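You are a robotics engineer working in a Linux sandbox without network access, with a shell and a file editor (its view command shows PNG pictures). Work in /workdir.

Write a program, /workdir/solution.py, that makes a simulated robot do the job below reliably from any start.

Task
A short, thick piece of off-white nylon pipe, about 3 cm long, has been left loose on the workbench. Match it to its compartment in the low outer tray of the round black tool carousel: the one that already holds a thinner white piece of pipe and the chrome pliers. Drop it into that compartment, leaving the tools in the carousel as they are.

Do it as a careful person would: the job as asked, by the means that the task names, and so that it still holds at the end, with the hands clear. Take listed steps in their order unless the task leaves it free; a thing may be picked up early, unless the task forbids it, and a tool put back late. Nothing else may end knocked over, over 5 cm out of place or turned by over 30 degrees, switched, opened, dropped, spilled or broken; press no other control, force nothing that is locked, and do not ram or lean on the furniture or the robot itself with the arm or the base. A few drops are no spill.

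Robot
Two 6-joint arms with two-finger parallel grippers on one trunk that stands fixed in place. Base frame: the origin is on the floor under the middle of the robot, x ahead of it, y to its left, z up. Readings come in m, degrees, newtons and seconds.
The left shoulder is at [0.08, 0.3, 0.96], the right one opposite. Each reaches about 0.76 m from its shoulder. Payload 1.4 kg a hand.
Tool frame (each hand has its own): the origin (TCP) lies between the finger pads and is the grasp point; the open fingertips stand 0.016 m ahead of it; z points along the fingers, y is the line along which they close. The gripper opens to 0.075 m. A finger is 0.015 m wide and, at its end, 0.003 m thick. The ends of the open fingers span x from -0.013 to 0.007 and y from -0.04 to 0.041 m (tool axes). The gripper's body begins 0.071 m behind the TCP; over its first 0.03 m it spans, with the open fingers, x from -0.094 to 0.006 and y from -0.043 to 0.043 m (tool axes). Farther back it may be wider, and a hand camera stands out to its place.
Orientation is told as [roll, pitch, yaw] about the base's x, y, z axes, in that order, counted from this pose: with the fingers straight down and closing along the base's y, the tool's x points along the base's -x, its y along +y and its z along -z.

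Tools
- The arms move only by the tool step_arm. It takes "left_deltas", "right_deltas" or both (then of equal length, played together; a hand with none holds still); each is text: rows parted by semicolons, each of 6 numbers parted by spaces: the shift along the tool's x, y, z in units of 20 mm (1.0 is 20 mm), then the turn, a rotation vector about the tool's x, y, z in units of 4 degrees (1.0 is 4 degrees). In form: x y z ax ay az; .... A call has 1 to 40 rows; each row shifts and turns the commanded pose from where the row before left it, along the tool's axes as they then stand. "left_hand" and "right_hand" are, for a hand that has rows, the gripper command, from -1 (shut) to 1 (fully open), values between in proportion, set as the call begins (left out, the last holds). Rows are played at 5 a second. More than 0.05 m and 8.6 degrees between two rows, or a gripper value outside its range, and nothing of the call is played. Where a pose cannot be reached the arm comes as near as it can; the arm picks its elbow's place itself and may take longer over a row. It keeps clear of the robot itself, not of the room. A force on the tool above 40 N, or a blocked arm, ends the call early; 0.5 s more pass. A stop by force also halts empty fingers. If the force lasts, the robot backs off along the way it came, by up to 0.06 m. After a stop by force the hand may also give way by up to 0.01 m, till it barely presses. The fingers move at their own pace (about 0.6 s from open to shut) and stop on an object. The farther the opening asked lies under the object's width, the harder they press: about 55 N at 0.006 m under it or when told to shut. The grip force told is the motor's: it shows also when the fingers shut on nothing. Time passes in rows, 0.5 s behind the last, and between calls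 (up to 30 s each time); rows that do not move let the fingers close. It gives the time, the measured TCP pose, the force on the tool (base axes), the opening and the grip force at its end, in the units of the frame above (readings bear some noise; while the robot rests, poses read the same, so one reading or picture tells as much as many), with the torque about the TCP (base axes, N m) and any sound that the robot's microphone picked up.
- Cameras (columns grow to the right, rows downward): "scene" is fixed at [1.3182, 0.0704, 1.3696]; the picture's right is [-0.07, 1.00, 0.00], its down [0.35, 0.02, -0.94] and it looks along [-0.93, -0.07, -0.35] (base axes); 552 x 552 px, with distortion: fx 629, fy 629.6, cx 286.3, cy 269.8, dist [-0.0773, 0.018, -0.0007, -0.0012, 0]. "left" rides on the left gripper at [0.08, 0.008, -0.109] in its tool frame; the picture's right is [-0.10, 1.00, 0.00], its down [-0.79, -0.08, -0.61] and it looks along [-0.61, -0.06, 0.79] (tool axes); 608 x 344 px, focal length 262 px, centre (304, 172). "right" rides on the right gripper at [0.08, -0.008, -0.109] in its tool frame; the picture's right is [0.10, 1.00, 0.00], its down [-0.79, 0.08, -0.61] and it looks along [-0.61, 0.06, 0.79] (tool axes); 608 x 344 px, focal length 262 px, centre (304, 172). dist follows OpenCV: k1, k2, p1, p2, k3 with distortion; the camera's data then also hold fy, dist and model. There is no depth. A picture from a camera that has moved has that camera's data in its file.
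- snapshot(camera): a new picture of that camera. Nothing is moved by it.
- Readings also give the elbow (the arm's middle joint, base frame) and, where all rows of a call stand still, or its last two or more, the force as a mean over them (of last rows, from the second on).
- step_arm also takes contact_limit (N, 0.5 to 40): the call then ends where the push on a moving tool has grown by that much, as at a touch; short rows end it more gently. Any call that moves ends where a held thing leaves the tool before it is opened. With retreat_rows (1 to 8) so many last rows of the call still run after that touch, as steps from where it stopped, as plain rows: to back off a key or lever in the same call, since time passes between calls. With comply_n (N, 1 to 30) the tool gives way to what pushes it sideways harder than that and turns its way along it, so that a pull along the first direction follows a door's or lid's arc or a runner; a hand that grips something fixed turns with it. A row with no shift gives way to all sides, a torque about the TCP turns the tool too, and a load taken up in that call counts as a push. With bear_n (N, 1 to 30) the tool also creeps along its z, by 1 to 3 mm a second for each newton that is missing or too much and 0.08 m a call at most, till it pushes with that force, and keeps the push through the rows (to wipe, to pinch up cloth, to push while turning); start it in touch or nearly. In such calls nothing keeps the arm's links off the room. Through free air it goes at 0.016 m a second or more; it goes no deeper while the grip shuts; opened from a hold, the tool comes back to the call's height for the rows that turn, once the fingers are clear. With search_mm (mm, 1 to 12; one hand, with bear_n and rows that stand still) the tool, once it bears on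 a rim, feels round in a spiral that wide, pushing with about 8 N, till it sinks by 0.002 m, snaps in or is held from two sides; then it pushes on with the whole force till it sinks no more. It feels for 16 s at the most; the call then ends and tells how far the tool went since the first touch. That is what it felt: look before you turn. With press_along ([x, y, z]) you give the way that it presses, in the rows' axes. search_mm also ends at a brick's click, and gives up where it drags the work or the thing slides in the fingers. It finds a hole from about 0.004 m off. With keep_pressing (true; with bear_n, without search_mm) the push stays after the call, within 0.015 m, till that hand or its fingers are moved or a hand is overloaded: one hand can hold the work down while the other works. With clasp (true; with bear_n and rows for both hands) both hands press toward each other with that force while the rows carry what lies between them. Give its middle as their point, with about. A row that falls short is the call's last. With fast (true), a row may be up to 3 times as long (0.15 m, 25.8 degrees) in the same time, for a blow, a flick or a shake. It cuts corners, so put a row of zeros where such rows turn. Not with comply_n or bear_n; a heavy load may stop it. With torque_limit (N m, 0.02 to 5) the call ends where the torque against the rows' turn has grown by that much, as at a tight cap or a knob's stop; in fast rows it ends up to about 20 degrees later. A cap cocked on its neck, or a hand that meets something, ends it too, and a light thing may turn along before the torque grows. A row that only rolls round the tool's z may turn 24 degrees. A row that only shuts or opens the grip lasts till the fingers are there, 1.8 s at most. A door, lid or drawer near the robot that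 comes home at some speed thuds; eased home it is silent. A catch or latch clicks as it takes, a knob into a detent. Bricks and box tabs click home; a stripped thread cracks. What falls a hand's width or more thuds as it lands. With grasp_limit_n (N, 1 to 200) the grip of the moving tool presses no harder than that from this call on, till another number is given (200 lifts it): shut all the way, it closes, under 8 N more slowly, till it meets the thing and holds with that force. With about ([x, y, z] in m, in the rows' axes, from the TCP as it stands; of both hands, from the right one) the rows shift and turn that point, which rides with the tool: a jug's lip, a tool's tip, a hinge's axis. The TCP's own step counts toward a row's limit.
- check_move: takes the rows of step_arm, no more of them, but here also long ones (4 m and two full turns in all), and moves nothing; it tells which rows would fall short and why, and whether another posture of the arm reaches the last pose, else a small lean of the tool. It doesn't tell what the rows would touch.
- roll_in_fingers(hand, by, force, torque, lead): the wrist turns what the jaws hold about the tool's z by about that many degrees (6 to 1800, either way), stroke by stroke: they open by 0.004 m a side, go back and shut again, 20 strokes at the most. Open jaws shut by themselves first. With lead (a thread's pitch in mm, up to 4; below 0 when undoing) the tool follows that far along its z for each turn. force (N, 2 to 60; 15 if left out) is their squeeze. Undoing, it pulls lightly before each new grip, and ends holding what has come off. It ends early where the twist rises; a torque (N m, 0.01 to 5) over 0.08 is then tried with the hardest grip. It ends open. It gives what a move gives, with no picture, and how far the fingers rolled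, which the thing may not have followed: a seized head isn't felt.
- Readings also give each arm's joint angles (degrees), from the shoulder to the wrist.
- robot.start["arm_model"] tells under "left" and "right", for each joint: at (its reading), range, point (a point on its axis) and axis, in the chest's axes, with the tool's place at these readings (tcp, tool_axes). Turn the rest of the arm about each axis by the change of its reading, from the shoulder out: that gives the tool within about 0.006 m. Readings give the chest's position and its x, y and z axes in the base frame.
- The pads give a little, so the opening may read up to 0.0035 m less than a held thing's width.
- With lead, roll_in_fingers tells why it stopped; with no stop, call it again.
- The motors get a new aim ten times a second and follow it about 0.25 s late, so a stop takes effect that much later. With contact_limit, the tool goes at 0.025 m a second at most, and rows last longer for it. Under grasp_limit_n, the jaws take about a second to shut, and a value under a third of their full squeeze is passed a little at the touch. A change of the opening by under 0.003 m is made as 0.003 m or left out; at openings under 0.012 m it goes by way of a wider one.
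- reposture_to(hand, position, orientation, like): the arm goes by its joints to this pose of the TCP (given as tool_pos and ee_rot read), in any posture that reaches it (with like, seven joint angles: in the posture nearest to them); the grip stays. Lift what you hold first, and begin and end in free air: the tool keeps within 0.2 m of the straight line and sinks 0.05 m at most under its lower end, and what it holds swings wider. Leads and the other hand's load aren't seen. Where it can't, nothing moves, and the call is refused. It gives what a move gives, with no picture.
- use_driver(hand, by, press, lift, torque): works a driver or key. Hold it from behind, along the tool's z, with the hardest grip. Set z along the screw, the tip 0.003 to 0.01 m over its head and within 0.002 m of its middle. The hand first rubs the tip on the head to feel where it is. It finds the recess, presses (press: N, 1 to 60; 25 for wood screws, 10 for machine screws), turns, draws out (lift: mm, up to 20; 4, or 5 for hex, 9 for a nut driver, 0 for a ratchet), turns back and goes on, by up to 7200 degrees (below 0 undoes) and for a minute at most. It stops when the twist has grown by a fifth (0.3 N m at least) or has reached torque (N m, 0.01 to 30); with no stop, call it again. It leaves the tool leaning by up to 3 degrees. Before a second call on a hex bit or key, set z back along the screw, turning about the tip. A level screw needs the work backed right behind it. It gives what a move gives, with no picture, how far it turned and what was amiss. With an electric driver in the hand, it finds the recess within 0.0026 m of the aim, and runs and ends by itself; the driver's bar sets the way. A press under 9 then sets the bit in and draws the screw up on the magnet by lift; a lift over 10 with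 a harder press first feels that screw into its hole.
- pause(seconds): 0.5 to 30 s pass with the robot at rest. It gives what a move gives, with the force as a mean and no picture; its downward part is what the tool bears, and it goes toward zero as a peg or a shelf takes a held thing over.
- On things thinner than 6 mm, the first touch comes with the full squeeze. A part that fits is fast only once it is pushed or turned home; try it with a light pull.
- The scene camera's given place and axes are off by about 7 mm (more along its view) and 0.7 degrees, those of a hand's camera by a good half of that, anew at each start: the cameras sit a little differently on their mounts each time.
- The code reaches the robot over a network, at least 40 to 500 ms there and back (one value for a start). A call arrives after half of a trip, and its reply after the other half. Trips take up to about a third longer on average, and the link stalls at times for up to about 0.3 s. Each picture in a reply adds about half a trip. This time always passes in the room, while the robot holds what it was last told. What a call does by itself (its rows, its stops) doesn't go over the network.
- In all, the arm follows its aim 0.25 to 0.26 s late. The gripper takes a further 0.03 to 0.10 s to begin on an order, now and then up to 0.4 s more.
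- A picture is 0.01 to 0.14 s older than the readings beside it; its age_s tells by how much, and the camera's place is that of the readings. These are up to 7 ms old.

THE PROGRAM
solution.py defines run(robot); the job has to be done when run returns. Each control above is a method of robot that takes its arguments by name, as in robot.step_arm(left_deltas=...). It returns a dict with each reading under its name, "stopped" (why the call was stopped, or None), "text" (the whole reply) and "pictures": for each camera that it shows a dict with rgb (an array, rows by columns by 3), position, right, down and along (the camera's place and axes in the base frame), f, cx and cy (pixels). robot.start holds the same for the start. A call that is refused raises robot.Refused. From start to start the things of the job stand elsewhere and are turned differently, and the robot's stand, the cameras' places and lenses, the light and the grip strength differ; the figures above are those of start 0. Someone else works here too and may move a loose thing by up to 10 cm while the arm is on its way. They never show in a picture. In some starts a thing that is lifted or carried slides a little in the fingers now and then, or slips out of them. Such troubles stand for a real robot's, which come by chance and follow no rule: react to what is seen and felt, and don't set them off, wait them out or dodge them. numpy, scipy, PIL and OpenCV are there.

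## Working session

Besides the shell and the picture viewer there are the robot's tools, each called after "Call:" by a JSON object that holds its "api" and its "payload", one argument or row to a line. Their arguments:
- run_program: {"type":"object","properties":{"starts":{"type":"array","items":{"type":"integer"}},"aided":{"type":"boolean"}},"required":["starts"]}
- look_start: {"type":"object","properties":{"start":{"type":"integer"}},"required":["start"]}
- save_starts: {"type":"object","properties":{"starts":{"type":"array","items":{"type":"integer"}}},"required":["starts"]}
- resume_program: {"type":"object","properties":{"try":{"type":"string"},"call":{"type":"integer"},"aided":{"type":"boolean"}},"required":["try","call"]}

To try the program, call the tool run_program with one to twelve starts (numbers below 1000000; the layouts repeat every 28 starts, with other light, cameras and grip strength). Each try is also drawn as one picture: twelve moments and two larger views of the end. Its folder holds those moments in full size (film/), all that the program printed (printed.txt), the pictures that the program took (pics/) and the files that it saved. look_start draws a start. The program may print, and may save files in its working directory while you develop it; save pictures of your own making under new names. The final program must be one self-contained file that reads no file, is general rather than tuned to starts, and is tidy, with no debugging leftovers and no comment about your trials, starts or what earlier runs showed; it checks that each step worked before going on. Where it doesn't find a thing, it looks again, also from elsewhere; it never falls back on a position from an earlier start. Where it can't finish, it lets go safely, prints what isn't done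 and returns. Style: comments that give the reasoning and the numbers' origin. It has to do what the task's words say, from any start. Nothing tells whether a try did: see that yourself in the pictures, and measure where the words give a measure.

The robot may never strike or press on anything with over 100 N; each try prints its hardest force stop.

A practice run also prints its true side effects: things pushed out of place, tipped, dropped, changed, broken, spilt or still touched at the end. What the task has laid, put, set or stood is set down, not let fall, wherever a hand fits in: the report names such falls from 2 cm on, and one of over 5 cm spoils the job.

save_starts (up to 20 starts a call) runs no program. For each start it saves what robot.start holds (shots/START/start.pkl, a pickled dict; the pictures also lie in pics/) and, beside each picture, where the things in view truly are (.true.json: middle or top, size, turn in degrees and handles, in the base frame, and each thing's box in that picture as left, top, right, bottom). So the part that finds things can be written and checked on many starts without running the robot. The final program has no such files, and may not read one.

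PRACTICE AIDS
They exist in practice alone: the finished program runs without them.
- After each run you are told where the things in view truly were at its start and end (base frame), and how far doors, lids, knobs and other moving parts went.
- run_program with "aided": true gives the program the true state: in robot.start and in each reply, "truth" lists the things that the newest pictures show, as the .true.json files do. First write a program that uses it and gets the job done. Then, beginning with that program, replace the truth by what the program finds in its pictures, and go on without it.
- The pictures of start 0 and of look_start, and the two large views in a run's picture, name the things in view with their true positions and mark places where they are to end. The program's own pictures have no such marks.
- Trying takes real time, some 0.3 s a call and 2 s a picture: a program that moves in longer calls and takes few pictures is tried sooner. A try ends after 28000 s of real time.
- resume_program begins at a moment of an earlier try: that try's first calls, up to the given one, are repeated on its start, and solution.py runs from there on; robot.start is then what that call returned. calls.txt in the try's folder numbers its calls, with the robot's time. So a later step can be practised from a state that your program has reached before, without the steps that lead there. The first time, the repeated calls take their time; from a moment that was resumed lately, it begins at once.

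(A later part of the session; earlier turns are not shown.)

```bash
cd /workdir && cat runs/009_start11/log.txt | cut -c1-220 | head -80; ls runs/009_start11 runs/009_start11/pics
```

```text
      view scene err [0.0, 0.0, 0.0] [0.0, 0.0, 0.0] links [] tips 
      view left err [0.85, -0.05, 1.79] [-2.8, -2.1, -2.6] links [8] tips 1
      view right err [-1.11, 4.94, -0.15] [1.9, -3.2, 2.0] links [16] tips 1
1 2.5 l raise_hands 7 tip [430.6, 290.5, 920.7] miss [0.6, 0.5, 0.7] F [-4.4, 1.0, -0.5] w 0.075  
2 snapshot {'camera': 'left'} raise_hands [0.461, -0.022, 0.863]
      view left err [-0.56, -0.57, 2.05] [-4.4, -2.3, 2.8] links [37, 6] tips 2
3 6.0 r raise_hands 8 tip [431.0, -290.1, 920.3] miss [1.0, -0.1, 0.3] F [4.4, -1.1, 1.5] w 0.075  
4 snapshot {'camera': 'right'} raise_hands [0.461, -0.022, 0.863]
      view right err [-0.93, 5.56, -0.14] [-0.3, -4.5, -2.9] links [35, 18] tips 2
5 9.7 l locate_carousel/survey/travel 9 tip [400.7, 239.2, 1031.3] miss [0.7, -0.8, 1.3] F [-0.6, 0.6, -1.6] w 0.075  
6 12.5 r locate_carousel/survey/travel 9 tip [400.5, -239.8, 1032.3] miss [0.5, 0.2, 2.3] F [1.8, 0.5, -1.0] w 0.075  
7 snapshot {'camera': 'left'} locate_carousel/survey [0.461, -0.022, 0.863]
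      view left err [-1.2, -0.5, 2.05] [-3.7, -0.6, 3.6] links [19, 29, 15, 15, 11] tips 2
8 snapshot {'camera': 'right'} locate_carousel/survey [0.461, -0.022, 0.863]
      view right err [-2.11, 5.0, 0.86] [-1.8, -6.0, -8.1] links [34, 39, 36, 14, 21] tips 2
9 snapshot {'camera': 'scene'} locate_carousel/scene_view [0.461, -0.022, 0.863]
      view scene err [0.12, 0.62, 0.86] [2.3, 2.9, 8.6] links [9, 8, 28, 33, 17] tips 
      find_carousel [645.0, -90.0, 888.8]
10 18.5 l look_at/park/travel 10 tip [329.0, 380.7, 1009.7] miss [-1.0, 0.7, -0.3] F [3.5, 0.9, 1.4] w 0.075  
11 21.3 r look_at/travel 9 tip [505.3, -174.4, 1010.0] miss [0.1, -1.5, 0.8] F [-6.6, -1.9, -3.4] w 0.075  
12 snapshot {'camera': 'right'} look_at [0.461, -0.022, 0.863]
      view right err [-2.18, 4.97, 0.75] [-2.4, -7.9, -8.9] links [27, 24, 9, 8, 15] tips 2
      fit_rim [648.2, -98.0, 888.8]
13 24.9 r look_at/travel 8 tip [485.7, -112.4, 1010.9] miss [-0.6, -0.2, 1.7] F [-6.1, -3.1, -3.0] w 0.075  
14 snapshot {'camera': 'right'} look_at [0.461, -0.022, 0.863]
      view right err [0.5, 5.24, -1.1] [-2.9, -10.7, -7.8] links [14, 11, 11, 12] tips 2
      fit_rim [647.8, -96.8, 888.8]
      find_compartment [180.5, 198.0, 183.0]
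      find_pipes [([719.2, 659.9, 858.0], [0.84, 0.54, 0.0], 0.62)]
      find_pipes [([627.5, -353.3, 863.5], [0.0, 0.0, 1.0], 0.59), ([627.5, -353.4, 863.5], [0.0, 0.0, 1.0], 0.58)]
      find_pipes [([458.4, -20.3, 863.5], [0.0, 0.0, 1.0], 0.94), ([458.1, -20.1, 863.5], [0.0, 0.0, 1.0], 0.94)]
      find_pipes [([458.6, -19.4, 863.5], [0.0, 0.0, 1.0], 0.98), ([458.3, -19.5, 863.5], [0.0, 0.0, 1.0], 0.98)]
      find_pipes [([458.2, -19.8, 863.5], [0.0, 0.0, 1.0], 0.98), ([458.6, -19.9, 863.5], [0.0, 0.0, 1.0], 0.98), ([671.0, -359.8, 858.0], [-0.14, 0.99, 0.0], 0.86)]
      find_pipes [([692.1, 69.1, 858.0], [0.71, 0.71, 0.0], 0.59), ([700.3, 76.9, 858.0], [0.8, 0.6, 0.0], 0.57)]
15 35.7 r pick_up/hover_over/travel 10 tip [432.5, -37.4, 927.3] miss [-1.2, -0.3, -1.7] F [4.3, 2.1, 1.0] w 0.075  
16 snapshot {'camera': 'right'} pick_up/hover_over [0.461, -0.022, 0.863]
      view right err [-0.99, 4.69, -0.1] [-1.5, -9.1, -6.0] links [] tips 2
      find_pipes [([481.9, 7.4, 863.5], [0.0, 0.0, 1.0], 0.6), ([482.2, 7.7, 863.5], [0.0, 0.0, 1.0], 0.6)]
17 40.8 r pick_up/search/look_at/travel 9 tip [421.0, -39.9, 993.4] miss [-1.5, 0.2, 0.5] F [-7.0, -6.7, -6.5] w 0.075  
18 snapshot {'camera': 'right'} pick_up/search/look_at [0.461, -0.022, 0.863]
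      view right err [-0.52, 5.44, 0.01] [-1.4, -13.6, -4.1] links [10, 17, 19, 22, 33] tips 2
      find_pipes [([457.7, -19.3, 863.5], [0.0, 0.0, 1.0], 0.94), ([705.8, 54.8, 858.0], [-0.14, 0.99, 0.0], 0.62), ([664.2, -243.3, 858.0], [0.33, 0.95, 0.0], 0.61)]
19 46.5 r pick_up/search/survey/travel 13 tip [399.2, -239.0, 1029.2] miss [-0.8, 1.0, -0.8] F [3.8, 0.7, 1.7] w 0.075  
20 49.8 l pick_up/search/survey/travel 11 tip [399.0, 241.0, 1029.7] miss [-1.0, 1.0, -0.3] F [-2.7, 0.4, -1.3] w 0.075  
21 snapshot {'camera': 'left'} pick_up/search/survey [0.461, -0.022, 0.863]
      view left err [-1.18, -0.5, 2.16] [-5.3, 6.2, 5.7] links [40, 25, 21, 27, 29] tips 2
22 snapshot {'camera': 'right'} pick_up/search/survey [0.461, -0.022, 0.863]
      view right err [-2.29, 4.96, 0.4] [-4.0, -3.2, -6.3] links [39, 34, 34, 39, 40] tips 2
      find_pipes [([458.3, -18.7, 863.5], [0.0, 0.0, 1.0], 0.94), ([458.2, -19.0, 863.5], [0.0, 0.0, 1.0], 0.94), ([657.9, 515.3, 858.0], [0.71, 0.71, 0.0], 0.6)]
      find_pipes [([458.8, -18.1, 863.5], [0.0, 0.0, 1.0], 0.97)]
23 57.1 l pick_up/search/look_at/park/travel 10 tip [328.0, 379.8, 1008.8] miss [-2.0, -0.2, -1.2] F [3.1, 0.2, 2.2] w 0.075  
24 60.3 r pick_up/search/look_at/travel 11 tip [438.6, -93.3, 944.2] miss [-1.2, -0.4, 0.8] F [-4.5, -4.0, -1.9] w 0.075  
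25 snapshot {'camera': 'right'} pick_up/search/look_at [0.461, -0.022, 0.863]
      view right err [1.74, 4.96, -1.11] [-2.5, -11.8, -5.9] links [40, 31, 40, 30, 28] tips 2
      find_pipes [([458.5, -18.6, 863.5], [0.0, 0.0, 1.0], 0.97), ([458.3, -18.8, 863.5], [0.0, 0.0, 1.0], 0.96), ([458.6, -18.9, 863.5], [0.0, 0.0, 1.0], 0.96)]
26 67.3 r pick_up/search/look_at/park/travel 19 tip [329.5, -378.6, 1009.3] miss [-0.5, 1.4, -0.7] F [1.1, 0.5, -1.7] w 0.075  
27 72.6 l pick_up/search/look_at/travel 21 tip [477.7, 40.9, 951.0] miss [0.7, 1.1, 1.6] F [-3.4, 2.0, -1.0] w 0.075  
28 snapshot {'camera': 'left'} pick_up/search/look_at [0.461, -0.022, 0.863]
      view left err [-1.07, -0.48, 2.18] [-2.9, 3.7, 3.7] links [19, 7, 12, 12, 7] tips 2
      find_pipes [([458.4, -18.9, 863.5], [0.0, 0.0, 1.0], 0.98), ([665.5, -346.5, 858.0], [-0.33, 0.95, 0.0], 0.63)]
29 79.9 l pick_up/search/look_at/park/travel 21 tip [329.5, 379.4, 1010.3] miss [-0.5, -0.6, 0.3] F [0.2, -0.8, -2.3] w 0.075  
30 83.8 r pick_up/search/look_at/travel 14 tip [485.3, -231.1, 941.3] miss [0.2, 0.3, 0.6] F [-4.4, -0.6, -1.2] w 0.075  
31 snapshot {'camera': 'right'} pick_up/search/look_at [0.461, -0.022, 0.863]
      view right err [-1.71, 5.25, 0.48] [-2.6, -4.0, -8.0] links [40, 40, 40, 35, 36] tips 2
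      find_pipes [([458.8, -18.4, 863.5], [0.0, 0.0, 1.0], 0.93), ([458.7, -18.2, 863.5], [0.0, 0.0, 1.0], 0.93), ([661.1, 63.8, 858.0], [-0.33, 0.95, 0.0], 0.7)]
32 89.8 r pick_up/hover_over/park/travel 14 tip [330.0, -379.7, 1012.5] miss [0.0, 0.3, 2.5] F [1.6, 0.9, 0.2] w 0.075  
33 95.7 l pick_up/hover_over/travel 24 tip [640.5, 89.3, 920.9] miss [-1.9, 2.1, 1.9] F [-6.8, 1.8, -0.9] w 0.075  
34 snapshot {'camera': 'left'} pick_up/hover_over [0.461, -0.022, 0.863]
      view left err [-1.18, 0.18, 2.5] [-1.1, 6.3, 2.8] links [6, 6, 6, 6] tips 2
      find_pipes []
35 100.4 l pick_up/search/look_at/travel 7 tip [593.4, 104.5, 927.9] miss [1.2, 0.6, 0.0] F [-3.2, 1.5, -1.3] w 0.075  
36 snapshot {'camera': 'left'} pick_up/search/look_at [0.461, -0.022, 0.863]
      view left err [-1.11, -0.08, 2.39] [-1.9, 5.0, 3.4] links [] tips 2
      find_pipes []
37 108.0 l pick_up/search/look_at/park/travel 22 tip [327.7, 380.9, 1008.2] miss [-2.3, 0.9, -1.8] F [2.4, -1.0, -0.6] w 0.075  
38 112.0 r pick_up/search/look_at/travel 15 tip [576.7, -307.0, 968.4] miss [-1.2, 1.0, -2.0] F [-10.0, 0.2, -5.1] w 0.075  
39 snapshot {'camera': 'right'} pick_up/search/look_at [0.461, -0.022, 0.863]
      view right err [-3.73, 3.95, 1.76] [-4.1, -0.5, -9.3] links [30, 30, 25, 34, 19] tips 2
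      find_pipes [([459.3, -19.1, 863.5], [0.0, 0.0, 1.0], 0.98), ([459.2, -19.1, 863.5], [0.0, 0.0, 1.0], 0.98), ([836.2, -205.3, 858.0], [0.37, 0.93, 0.0], 0.67)]
40 snapshot {'camera': 'scene'} pick_up/search/scene_view [0.461, -0.022, 0.863]
runs/009_start11:
calls.txt
film
film.png
log.pkl
log.txt
pics
printed.txt
solution.py

runs/009_start11/pics:
000_left.json
000_left.png
000_right.json
000_right.png
000_scene.json
000_scene.png
002_left.json
002_left.png
005_right.json
005_right.png
009_left.json
009_left.png
010_right.json
010_right.png
011_scene.json
011_scene.png
015_right.json
015_right.png
017_right.json
017_right.png
020_right.json
020_right.png
023_right.json
023_right.png
027_left.json
027_left.png
028_right.json
028_right.png
032_right.json
032_right.png
037_left.json
037_left.png
041_right.json
041_right.png
046_left.json
046_left.png
048_left.json
048_left.png
053_right.json
053_right.png
054_scene.json
054_scene.png
```

```bash
cd /workdir && cat src/a_head.py src/b_view.py
```

```text
"""Put the loose thick nylon pipe into its compartment of the tool carousel.

The arms' readings are off by millimetres and degrees, so every picture is first
registered to the earlier ones by the grain of the bench. That yields where the hand
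truly is. The pipe, the tray and the compartment are found in the registered pictures.
One hand takes the pipe by its upper half and lowers it into the compartment, leaning
back so far that it stays clear of the tools. If that hand can't get at the pipe, the
other one first stands it where both reach.

Lengths are in metres and angles in degrees unless a name says otherwise.
"""
from collections import namedtuple
from itertools import product

import cv2
import numpy as np
from scipy.spatial.transform import Rotation

# Measures of the bench and the things on it.
BENCH_Z = 0.85          # nominal; a difference goes into the hands' estimated error
PIPE_RADIUS, PIPE_LENGTH = 0.008, 0.027
THIN_RADIUS = 0.0045    # the thin pipe's top is level with the tray's rim
RIM_RADIUS, RIM_Z = 0.1215, BENCH_Z + 0.0388
HUB_RADIUS = 0.080      # inner wall of the tray
FLOOR_Z = BENCH_Z + 0.013
SECTOR = 60             # the tray has six compartments
# Upright cylinders (radius, top) that hold the tray with its contents and the tools.
CAROUSEL_HULL = ((0.124, BENCH_Z + 0.09), (0.114, BENCH_Z + 0.22))

# Measures of the hand, in tool axes.
FULL_OPENING = 0.075
TIP = np.array([0.007, 0.0, 0.016])   # the fingertips' edge on the camera's side
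TIP_THICKNESS = 0.003
# A finger's sections from tip to root: z, x of its sloping edge, thickness.
FINGER = ((0.016, -0.005, TIP_THICKNESS), (-0.035, -0.050, 0.019), (-0.052, -0.093, 0.024),
          (-0.068, -0.093, 0.026))
# The least by which each joint trails its command while it turns (read from the joints).
JOINT_LAG = np.radians([0.15, 0.55, 0.5, 0.45, 0.3, 0.3])

# How the pipe is handled.
PLACE_LEAN = 54         # leaning back so far, the hand's body stays 15 mm off the tools
GRASP_LEAN = 50         # nearly the same, but the hand's camera stays 2 cm off the bench
GRASP_OPENING = 0.05
GRIP_DEPTH = 0.013      # the pipe's free half reaches nearly down to the tray's floor
HOVER = (0.065, 0.03)   # above and behind its grasp the hand has the pipe in full view
CARRY_HEIGHT = 0.015
DROP_RADIUS = (HUB_RADIUS + RIM_RADIUS) / 2 - 0.001
TOUCH_LIMIT = 20        # N; the joints' friction alone reads up to 15
EARLY_LANDING = 0.012   # a pipe that has slid in the fingers touches down so much sooner
ATTEMPTS = 10

# The part of the bench's plane that the arms can reach, as a raster.
MAP_CORNER, MAP_CELL, MAP_SHAPE = np.array([0.2, -0.55]), 0.0015, (480, 734)

UP = np.array([0.0, 0.0, 1.0])
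Pose = namedtuple("Pose", "pos rot")            # rot holds the tool's axes as columns
Pipe = namedtuple("Pipe", "centre axis score")
Compartment = namedtuple("Compartment", "first thin pliers")   # bearings from the tray's middle


class Failure(Exception):
    """The job can't be finished; the text says why."""


class Setback(Failure):
    """A step did not work, but may if it is tried again."""


# ---------------------------------------------------------------- geometry

def unit(v):
    return v / (np.linalg.norm(v, axis=-1, keepdims=True) + 1e-12)


def level(heading):
    """Level unit vector(s) for heading(s) counted from x toward y."""
    rad = np.radians(heading)
    return np.stack([np.cos(rad), np.sin(rad), np.zeros_like(rad)], -1)


def heading_of(v):
    return np.degrees(np.arctan2(v[1], v[0]))


def wrap(angle):
    return (angle + 180) % 360 - 180


def at_height(point, z):
    return np.array([point[0], point[1], z])


def level_distance(a, b):
    return np.linalg.norm((a - b)[..., :2], axis=-1)


def turn(rotvec):
    return Rotation.from_rotvec(rotvec).as_matrix()


def rotvec_of(rot):
    return Rotation.from_matrix(rot).as_rotvec()


def axes_matrix(axes):
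    """The proper rotation nearest to three rounded axes."""
    return Rotation.from_matrix(np.array(axes).T).as_matrix()


def tool_rotation(roll_pitch_yaw):
    fingers_down = np.diag([-1.0, 1.0, -1.0])
    return Rotation.from_euler("xyz", roll_pitch_yaw, degrees=True).as_matrix() @ fingers_down


def tip_pose(tip, lean, heading):
    """Fingertips at `tip`, pointing `lean` off straight down toward `heading`."""
    rot = tool_rotation([0, -lean, heading])
    return Pose(tip - rot @ TIP, rot)


def tip_of(pose):
    return pose.pos + pose.rot @ TIP


def shifted(pose, shift):
    return Pose(pose.pos + shift, pose.rot)


def blend(a, b, share):
    return Pose(a.pos + share * (b.pos - a.pos), a.rot @ turn(share * rotvec_of(a.rot.T @ b.rot)))


def sweep(stops, step):
    """Poses `step` apart along straight legs; a turn counts by the wrist's arc, 0.23 m back."""
    poses = []
    for a, b in zip(stops, stops[1:]):
        way = max(np.linalg.norm(b.pos - a.pos), 0.23 * np.linalg.norm(rotvec_of(a.rot.T @ b.rot)))
        count = int(way / step) + 1
        poses += [blend(a, b, (k + 1) / count) for k in range(count)]
    return poses


def level_grid(middle, reach, step):
    """Points on a level square raster round `middle`."""
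    ticks = np.arange(-round(reach / step), round(reach / step) + 1) * step
    x, y = np.meshgrid(ticks, ticks)
    return middle + np.column_stack([x.ravel(), y.ravel(), np.zeros(x.size)])


def half_height(axis):
    """How far a pipe with this axis reaches below its centre."""
    return abs(axis[2]) * PIPE_LENGTH / 2 + np.hypot(*axis[:2]) * PIPE_RADIUS


def finger_corners(width, side):
    return np.array([[x, side * (width / 2 + y), z] for z, edge, thickness in FINGER
                     for x in (TIP[0] + 0.001, edge) for y in (0, thickness)])


def body_corners(width):
    """The rails behind the fingers; their sliders stand out when open and when shut."""
    half = max(0.052, width / 2 + FINGER[-1][2])
    return np.array(list(product((-0.094, 0.008), (-half, half), (-0.058, -0.09))))


def hand_points(width):
    """Points on the hull of the fingers, the body and the wrist behind it."""
    wrist = np.array(list(product((-0.094, 0.008), (-0.045, 0, 0.045), (-0.058, -0.16, -0.26))))
    return np.vstack([finger_corners(width, -1), finger_corners(width, 1), body_corners(width),
                      wrist])


# ---------------------------------------------------------------- pictures

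class Mount:
    """Where a hand's camera sits in its tool frame."""

    def __init__(self, picture, pose):
        self.rot = pose.rot.T @ axes_matrix([picture[k] for k in ("right", "down", "along")])
        self.given_pos = self.pos = pose.rot.T @ (picture["position"] - pose.pos)
        self.sightings = []

    def refine(self, view):
        """The given place is some 4 mm off. The two open fingertips, whose distance is
        known, tell the true one; the median drops pictures with dark things behind them."""
        if view.width < FULL_OPENING - 0.002:
            return
        normal, aim, lines = np.zeros((3, 3)), np.zeros(3), []
        for side in (-1, 1):
            tip = TIP + [0, side * (view.width + TIP_THICKNESS) / 2, 0]
            guess = view.lens @ self.rot.T @ (tip - self.given_pos)
            pixel = self.find_tip(view.rgb[..., 0], guess[:2] / guess[2])
            if pixel is None:
                return
            ray = unit(self.rot @ np.linalg.solve(view.lens, [*pixel, 1.0]))
            across = np.eye(3) - np.outer(ray, ray)
            normal, aim = normal + across, aim + across @ tip
            lines.append((across, tip))
        pos = np.linalg.solve(normal, aim)
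        miss = max(np.linalg.norm(across @ (pos - tip)) for across, tip in lines)
        if miss < 0.001 and np.linalg.norm(pos - self.given_pos) < 0.025:
            self.sightings.append(pos)
            self.pos = np.median(self.sightings, axis=0)

    @staticmethod
    def find_tip(red, guess, half=36, zoom=4):
        """The top of the dark wedge that enters the window round `guess` from below."""
        left, top = np.round(guess).astype(int) - half
        window = cv2.resize(red[top:top + 2 * half, left:left + 2 * half], None,
                            fx=zoom, fy=zoom, interpolation=cv2.INTER_CUBIC)
        dark = cv2.threshold(window, 0, 1, cv2.THRESH_BINARY_INV | cv2.THRESH_OTSU)[1]
        labels = cv2.connectedComponents(dark)[1]
        if not labels[-1].any():
            return None
        rows, cols = np.nonzero(labels == 1 + np.bincount(labels[-1])[1:].argmax())
        end = cols[rows <= rows.min() + 1.5 * zoom]
        neck = cols[rows <= rows.min() + 12 * zoom]
        # A bare fingertip is 5 px wide at its end and about 16 px wide 12 px farther down.
        if rows.min() == 0 or np.ptp(end) > 9 * zoom or not 11 < np.ptp(neck) / zoom < 22:
            return None
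        return np.array([left, top]) + np.array([end.mean() + 0.5, rows.min()]) / zoom - 0.5


class View:
    """A picture with its camera's pose. `read` is the tool's pose as the motors tell it
    (for the scene camera its own given pose); `place` corrects that."""

    def __init__(self, camera, picture, mount=None, width=None):
        self.camera, self.mount, self.width = camera, mount, width
        self.focal = picture["f"]
        self.lens = np.array([[self.focal, 0, picture["cx"] - 0.5],
                              [0, picture.get("fy", self.focal), picture["cy"] - 0.5], [0, 0, 1]])
        self.rgb = np.ascontiguousarray(picture["rgb"], np.uint8)
        if picture.get("dist") is not None:
            self.rgb = cv2.undistort(self.rgb, self.lens, np.array(picture["dist"], float))
        rot = axes_matrix([picture[k] for k in ("right", "down", "along")])
        self.read = Pose(np.array(picture["position"], float), rot)
        unhidden = np.ones(self.rgb.shape[:2], np.uint8)
        if mount:
            rot = rot @ mount.rot.T
            self.read = Pose(self.read.pos - rot @ mount.given_pos, rot)
            mount.refine(self)
            self.blank_own_hand(unhidden)
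        self.place(np.zeros(6))

        # Logarithms make contrasts independent of exposure and colour cast. Wood is
        # warm (red over blue); nylon, steel and the black plastic are neutral.
        smooth = cv2.GaussianBlur(self.rgb.astype(np.float32), (0, 0), 0.6) + 8
        red, green, blue = np.log(smooth).transpose(2, 0, 1)
        self.light, self.warmth = np.log(smooth.mean(2)), red - blue
        self.unhidden = unhidden.astype(np.float32)
        self.wood, self.dark, self.nylon = self.classify(green - (red + blue) / 2) * self.unhidden

    def blank_own_hand(self, mask):
        for part in (finger_corners(self.width, -1), finger_corners(self.width, 1),
                     body_corners(self.width)):
            seen = (part - self.mount.pos) @ self.mount.rot @ self.lens.T
            outline = cv2.convexHull(np.round(seen[:, :2] / seen[:, 2:]).astype(np.int32))
            cv2.fillConvexPoly(mask, outline, 0)

    def classify(self, greenness):
        """Masks of bare wood, of black things and of what has the colour of nylon. All are
        judged against this picture's wood, the warmer half of what shows of the bench."""
        layers = (self.light, self.warmth, greenness)
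        points = level_grid(np.array([0.65, 0.0, BENCH_Z]), 0.35, 0.005)
        light, warmth, _ = colours = np.array([self.sample(layer, points) for layer in layers])
        lit = np.isfinite(light)
        if lit.sum() < 50:
            return np.zeros((3, 1, 1), bool)
        lit &= light > np.percentile(light[lit], 80) - 0.6
        wood = np.median(colours[:, lit & (warmth >= np.median(warmth[lit]))], 1)
        dimmer = wood[0] - self.light
        cooler, tint = (wood[k] - cv2.GaussianBlur(layers[k], (0, 0), 1.0) for k in (1, 2))
        # The grain varies by 0.2 in warmth. Nylon is 0.1 to 0.45 cooler than wood, and its
        # shaded side up to 0.6 dimmer. Neither is tinted green or purple.
        return np.array([(dimmer < 0.6) & (abs(cooler) < 0.24) & (abs(tint) < 0.07),
                         dimmer > 0.6,
                         (dimmer < 0.8) & (abs(cooler - 0.27) < 0.23) & (abs(tint) < 0.045)])

    def place(self, error):
        """`error`: a turn in the tool's axes (radians), then a shift in the base frame."""
        self.error = error
        self.tool = Pose(self.read.pos + error[3:], self.read.rot @ turn(error[:3]))
        self.pos, self.rot = self.tool
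        if self.mount:
            self.pos, self.rot = self.pos + self.rot @ self.mount.pos, self.rot @ self.mount.rot

    def sample(self, image, points):
        """The image's values where `points` show; NaN out of view and behind the hand."""
        seen = ((points - self.pos).reshape(-1, 3) @ (self.rot @ self.lens.T)).astype(np.float32)
        pixels = np.where(seen[:, 2:] > 0.01, seen[:, :2] / np.maximum(seen[:, 2:], 0.01), -9)
        count = len(pixels)
        # remap wants a two-dimensional table with sides under 32768.
        table = np.pad(pixels.clip(-9, 9999), ((0, -count % 1024), (0, 0))).reshape(-1, 1024, 2)
        values, shown = (cv2.remap(layer, table, None, cv2.INTER_LINEAR).ravel()[:count]
                         for layer in (image, self.unhidden))
        return np.where(shown > 0.99, values, np.nan).reshape(points.shape[:-1])

    def cast(self, pixels, z):
        """Where the pixels' rays meet the level plane at height z."""
        rays = np.column_stack([pixels, np.ones(len(pixels))]) @ np.linalg.inv(self.lens).T
        rays = rays @ self.rot.T
        return self.pos + rays * (z - self.pos[2]) / np.minimum(rays[:, 2:], -1e-3)


class Plan:
    """The wood's grain in a view, redrawn as if seen from straight above."""

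    def __init__(self, view):
        self.view, self.error = view, view.error
        corner = at_height(MAP_CORNER, BENCH_Z) - view.pos
        to_ray = np.column_stack([[0, MAP_CELL, 0], [MAP_CELL, 0, 0], corner])
        self.to_pixel = view.lens @ view.rot.T @ to_ray
        wood = cv2.morphologyEx(view.wood, cv2.MORPH_CLOSE, np.ones((7, 7)))   # keeps the knots
        wood, light = (cv2.warpPerspective(image, self.to_pixel, MAP_SHAPE[::-1],
                                           flags=cv2.WARP_INVERSE_MAP | cv2.INTER_LINEAR)
                       for image in (cv2.erode(wood, np.ones((5, 5))), view.light))
        rows, cols = np.ogrid[:MAP_SHAPE[0], :MAP_SHAPE[1]]
        ahead = self.to_pixel[2, 0] * cols + self.to_pixel[2, 1] * rows + self.to_pixel[2, 2] > 0
        range2 = (corner[0] + rows * MAP_CELL) ** 2 + (corner[1] + cols * MAP_CELL) ** 2
        pixel_length = (range2 + corner[2] ** 2) / (abs(corner[2]) * view.focal)
        self.valid = (wood > 0.99) & ahead & (pixel_length < 0.005)   # coarser shows no grain
        weight = self.valid.astype(np.float32)
        fine, broad = (cv2.GaussianBlur(light * weight, (0, 0), sigma)
                       / (cv2.GaussianBlur(weight, (0, 0), sigma) + 1e-6) for sigma in (0.8, 4))
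        self.grain = (fine - broad) * weight   # the band-pass removes the arms' soft shadows

    def match(self, other, reach, half=13):
        """Pixels of the same spots of grain in this view and the other, or None."""
        search = int(reach / MAP_CELL)
        edge = half + search
        both = cv2.erode((self.valid & other.valid).astype(np.uint8),
                         np.ones((2 * half - 4,) * 2), borderValue=0)
        spots = cv2.goodFeaturesToTrack(self.grain, 40, 0.02, half, mask=both, blockSize=11)
        if spots is None:
            return None
        mine, theirs = np.pad(self.grain, half), np.pad(other.grain, edge)
        pairs = []
        for x, y in spots[:, 0].astype(int):
            fit = cv2.matchTemplate(theirs[y:y + 2 * edge + 1, x:x + 2 * edge + 1],
                                    mine[y:y + 2 * half + 1, x:x + 2 * half + 1],
                                    cv2.TM_CCOEFF_NORMED)
            _, best, _, (u, v) = cv2.minMaxLoc(fit)
            if best > 0.7 and 0 < u < 2 * search and 0 < v < 2 * search:
                du, dv = ((a - b) / (2 * (a + b - 2 * best) - 1e-9)   # a parabola's top
                          for a, b in (fit[v, [u - 1, u + 1]], fit[[v - 1, v + 1], u]))
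                pairs.append([x, y, x + u + du - search, y + v + dv - search])
        if len(pairs) < 6:
            return None
        here, there = (np.ascontiguousarray(part) for part in np.hsplit(np.array(pairs), 2))
        agreed = cv2.estimateAffine2D(here, there, ransacReprojThreshold=1 + search / 15)[1]
        if agreed is None or agreed.sum() < max(6, len(pairs) / 2):
            return None
        agreed = agreed[:, 0] > 0
        return (cv2.perspectiveTransform(here[None, agreed], self.to_pixel)[0],
                cv2.perspectiveTransform(there[None, agreed], other.to_pixel)[0])


class BenchMap:
    """Finds the pose error of every view such that all agree on the bench's grain."""

    def __init__(self):
        self.views, self.plans, self.links = [], [], {}

    @staticmethod
    def covariance(camera_a, a, camera_b, b):
        """Prior covariance of the errors at two read poses, per component. The sizes are
        those of the robot's description: a hand has a lasting error of some degrees and
        millimetres, and a smaller one that drifts with its posture."""
        if camera_a != camera_b:
            return np.zeros(6)
        if camera_a == "scene":
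            return np.repeat([np.radians(0.5), 0.006], 3) ** 2
        apart = np.sum((a.pos - b.pos) ** 2) / 0.3 ** 2 + np.sum((a.rot - b.rot) ** 2) / 2
        return (np.repeat([np.radians(3.0), 0.005], 3) ** 2
                + np.repeat([np.radians(0.8), 0.004], 3) ** 2 * np.exp(-apart / 2))

    def prior_information(self):
        scatter = np.repeat([np.radians(0.07), 0.0004], 3) ** 2
        table = np.array([[self.covariance(a.camera, a.read, b.camera, b.read) + (a is b) * scatter
                           for b in self.views] for a in self.views])
        return np.linalg.inv(table.transpose(2, 0, 1))

    def error_at(self, hand, pose):
        """The error to expect at a pose, from those of the views (a Gaussian process)."""
        ties = np.array([self.covariance(hand, pose, v.camera, v.read) for v in self.views])
        errors = np.array([v.error for v in self.views])
        return np.einsum("ak,kab,bk->k", ties, self.information, errors)

    def add(self, view):
        new = len(self.views)
        self.views.append(view)
        self.information = self.prior_information()
        self.adjust()
        self.plans.append(Plan(view))
        # Till a camera has been tied in a few times its plan may lie 6 cm off.
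        ties = sum(self.views[a].camera == view.camera for a, _ in self.links)
        for reach in (0.06, 0.03, 0.008) if ties < 4 else (0.02, 0.006):
            overlap = [(self.plans[new].valid & plan.valid).sum() for plan in self.plans[:new]]
            for old in np.argsort(overlap)[::-1][:5]:
                pixels = self.plan(new).match(self.plan(old), reach)
                self.links.pop((new, old), None)
                if pixels:
                    self.links[new, old] = pixels
            self.adjust()
        return view

    def bare_share(self, points):
        """The share of the points that lie over what some view has shown as bare wood."""
        cells = np.round((points[:, :2] - MAP_CORNER) / MAP_CELL).astype(int)
        rows, cols = np.clip(cells, 0, np.array(MAP_SHAPE) - 1).T
        return np.any([plan.valid[rows, cols] for plan in self.plans], 0).mean()

    def plan(self, index):
        """The view's plan, redrawn if its pose has changed by over 1 mm or 0.2 degrees."""
        change = np.abs(self.views[index].error - self.plans[index].error)
        if change[:3].max() > np.radians(0.2) or change[3:].max() > 0.001:
            self.plans[index] = Plan(self.views[index])
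        return self.plans[index]

    def adjust(self):
        """Gauss-Newton on the gaps between matched spots, with Cauchy weights."""
        size = 6 * len(self.views)
        prior = np.zeros((size, size))
        for k in range(6):
            prior[k::6, k::6] = self.information[k]
        for tolerance in (100, 20, 5, 2, 2):   # in standard deviations
            errors = np.concatenate([v.error for v in self.views])
            normal, pull = prior.copy(), -prior @ errors
            for (a, b), pixels in self.links.items():
                gap, slope = self.gaps(self.views[a], self.views[b], *pixels)
                weight = 1 / (1 + np.sum(gap ** 2, 1) / tolerance ** 2)
                slots = np.r_[6 * a:6 * a + 6, 6 * b:6 * b + 6]
                normal[np.ix_(slots, slots)] += np.einsum("n,nri,nrj->ij", weight, slope, slope)
                pull[slots] -= np.einsum("n,nri,nr->i", weight, slope, gap)
            errors += np.linalg.solve(normal, pull)
            for view, error in zip(self.views, errors.reshape(-1, 6)):
                view.place(error)

    @staticmethod
    def gaps(view_a, view_b, pixels_a, pixels_b):
        """The gaps in units of their noise, and their slopes by both views' errors."""
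        spots_a, spots_b = view_a.cast(pixels_a, BENCH_Z), view_b.cast(pixels_b, BENCH_Z)
        spots = (spots_a + spots_b) / 2
        noise, slopes = np.eye(2) * 0.00015 ** 2, []
        for view, sign in ((view_a, 1), (view_b, -1)):
            rays = spots - view.pos
            onto_bench = (np.eye(3) - (rays / rays[:, 2:])[:, :, None] * UP)[:, :2]
            swing = np.cross(view.tool.rot.T, (spots - view.tool.pos)[:, None]).transpose(0, 2, 1)
            slopes += [sign * onto_bench @ swing, sign * onto_bench]
            blur = np.sum(rays ** 2, 1) * (0.2 / view.focal) ** 2   # a match is good to 0.2 px
            noise = noise + blur[:, None, None] * onto_bench @ onto_bench.transpose(0, 2, 1)
        whiten = np.linalg.inv(np.linalg.cholesky(noise))
        gap = (whiten @ (spots_a - spots_b)[:, :2, None])[..., 0]
        return gap, whiten @ np.concatenate(slopes, 2)
```

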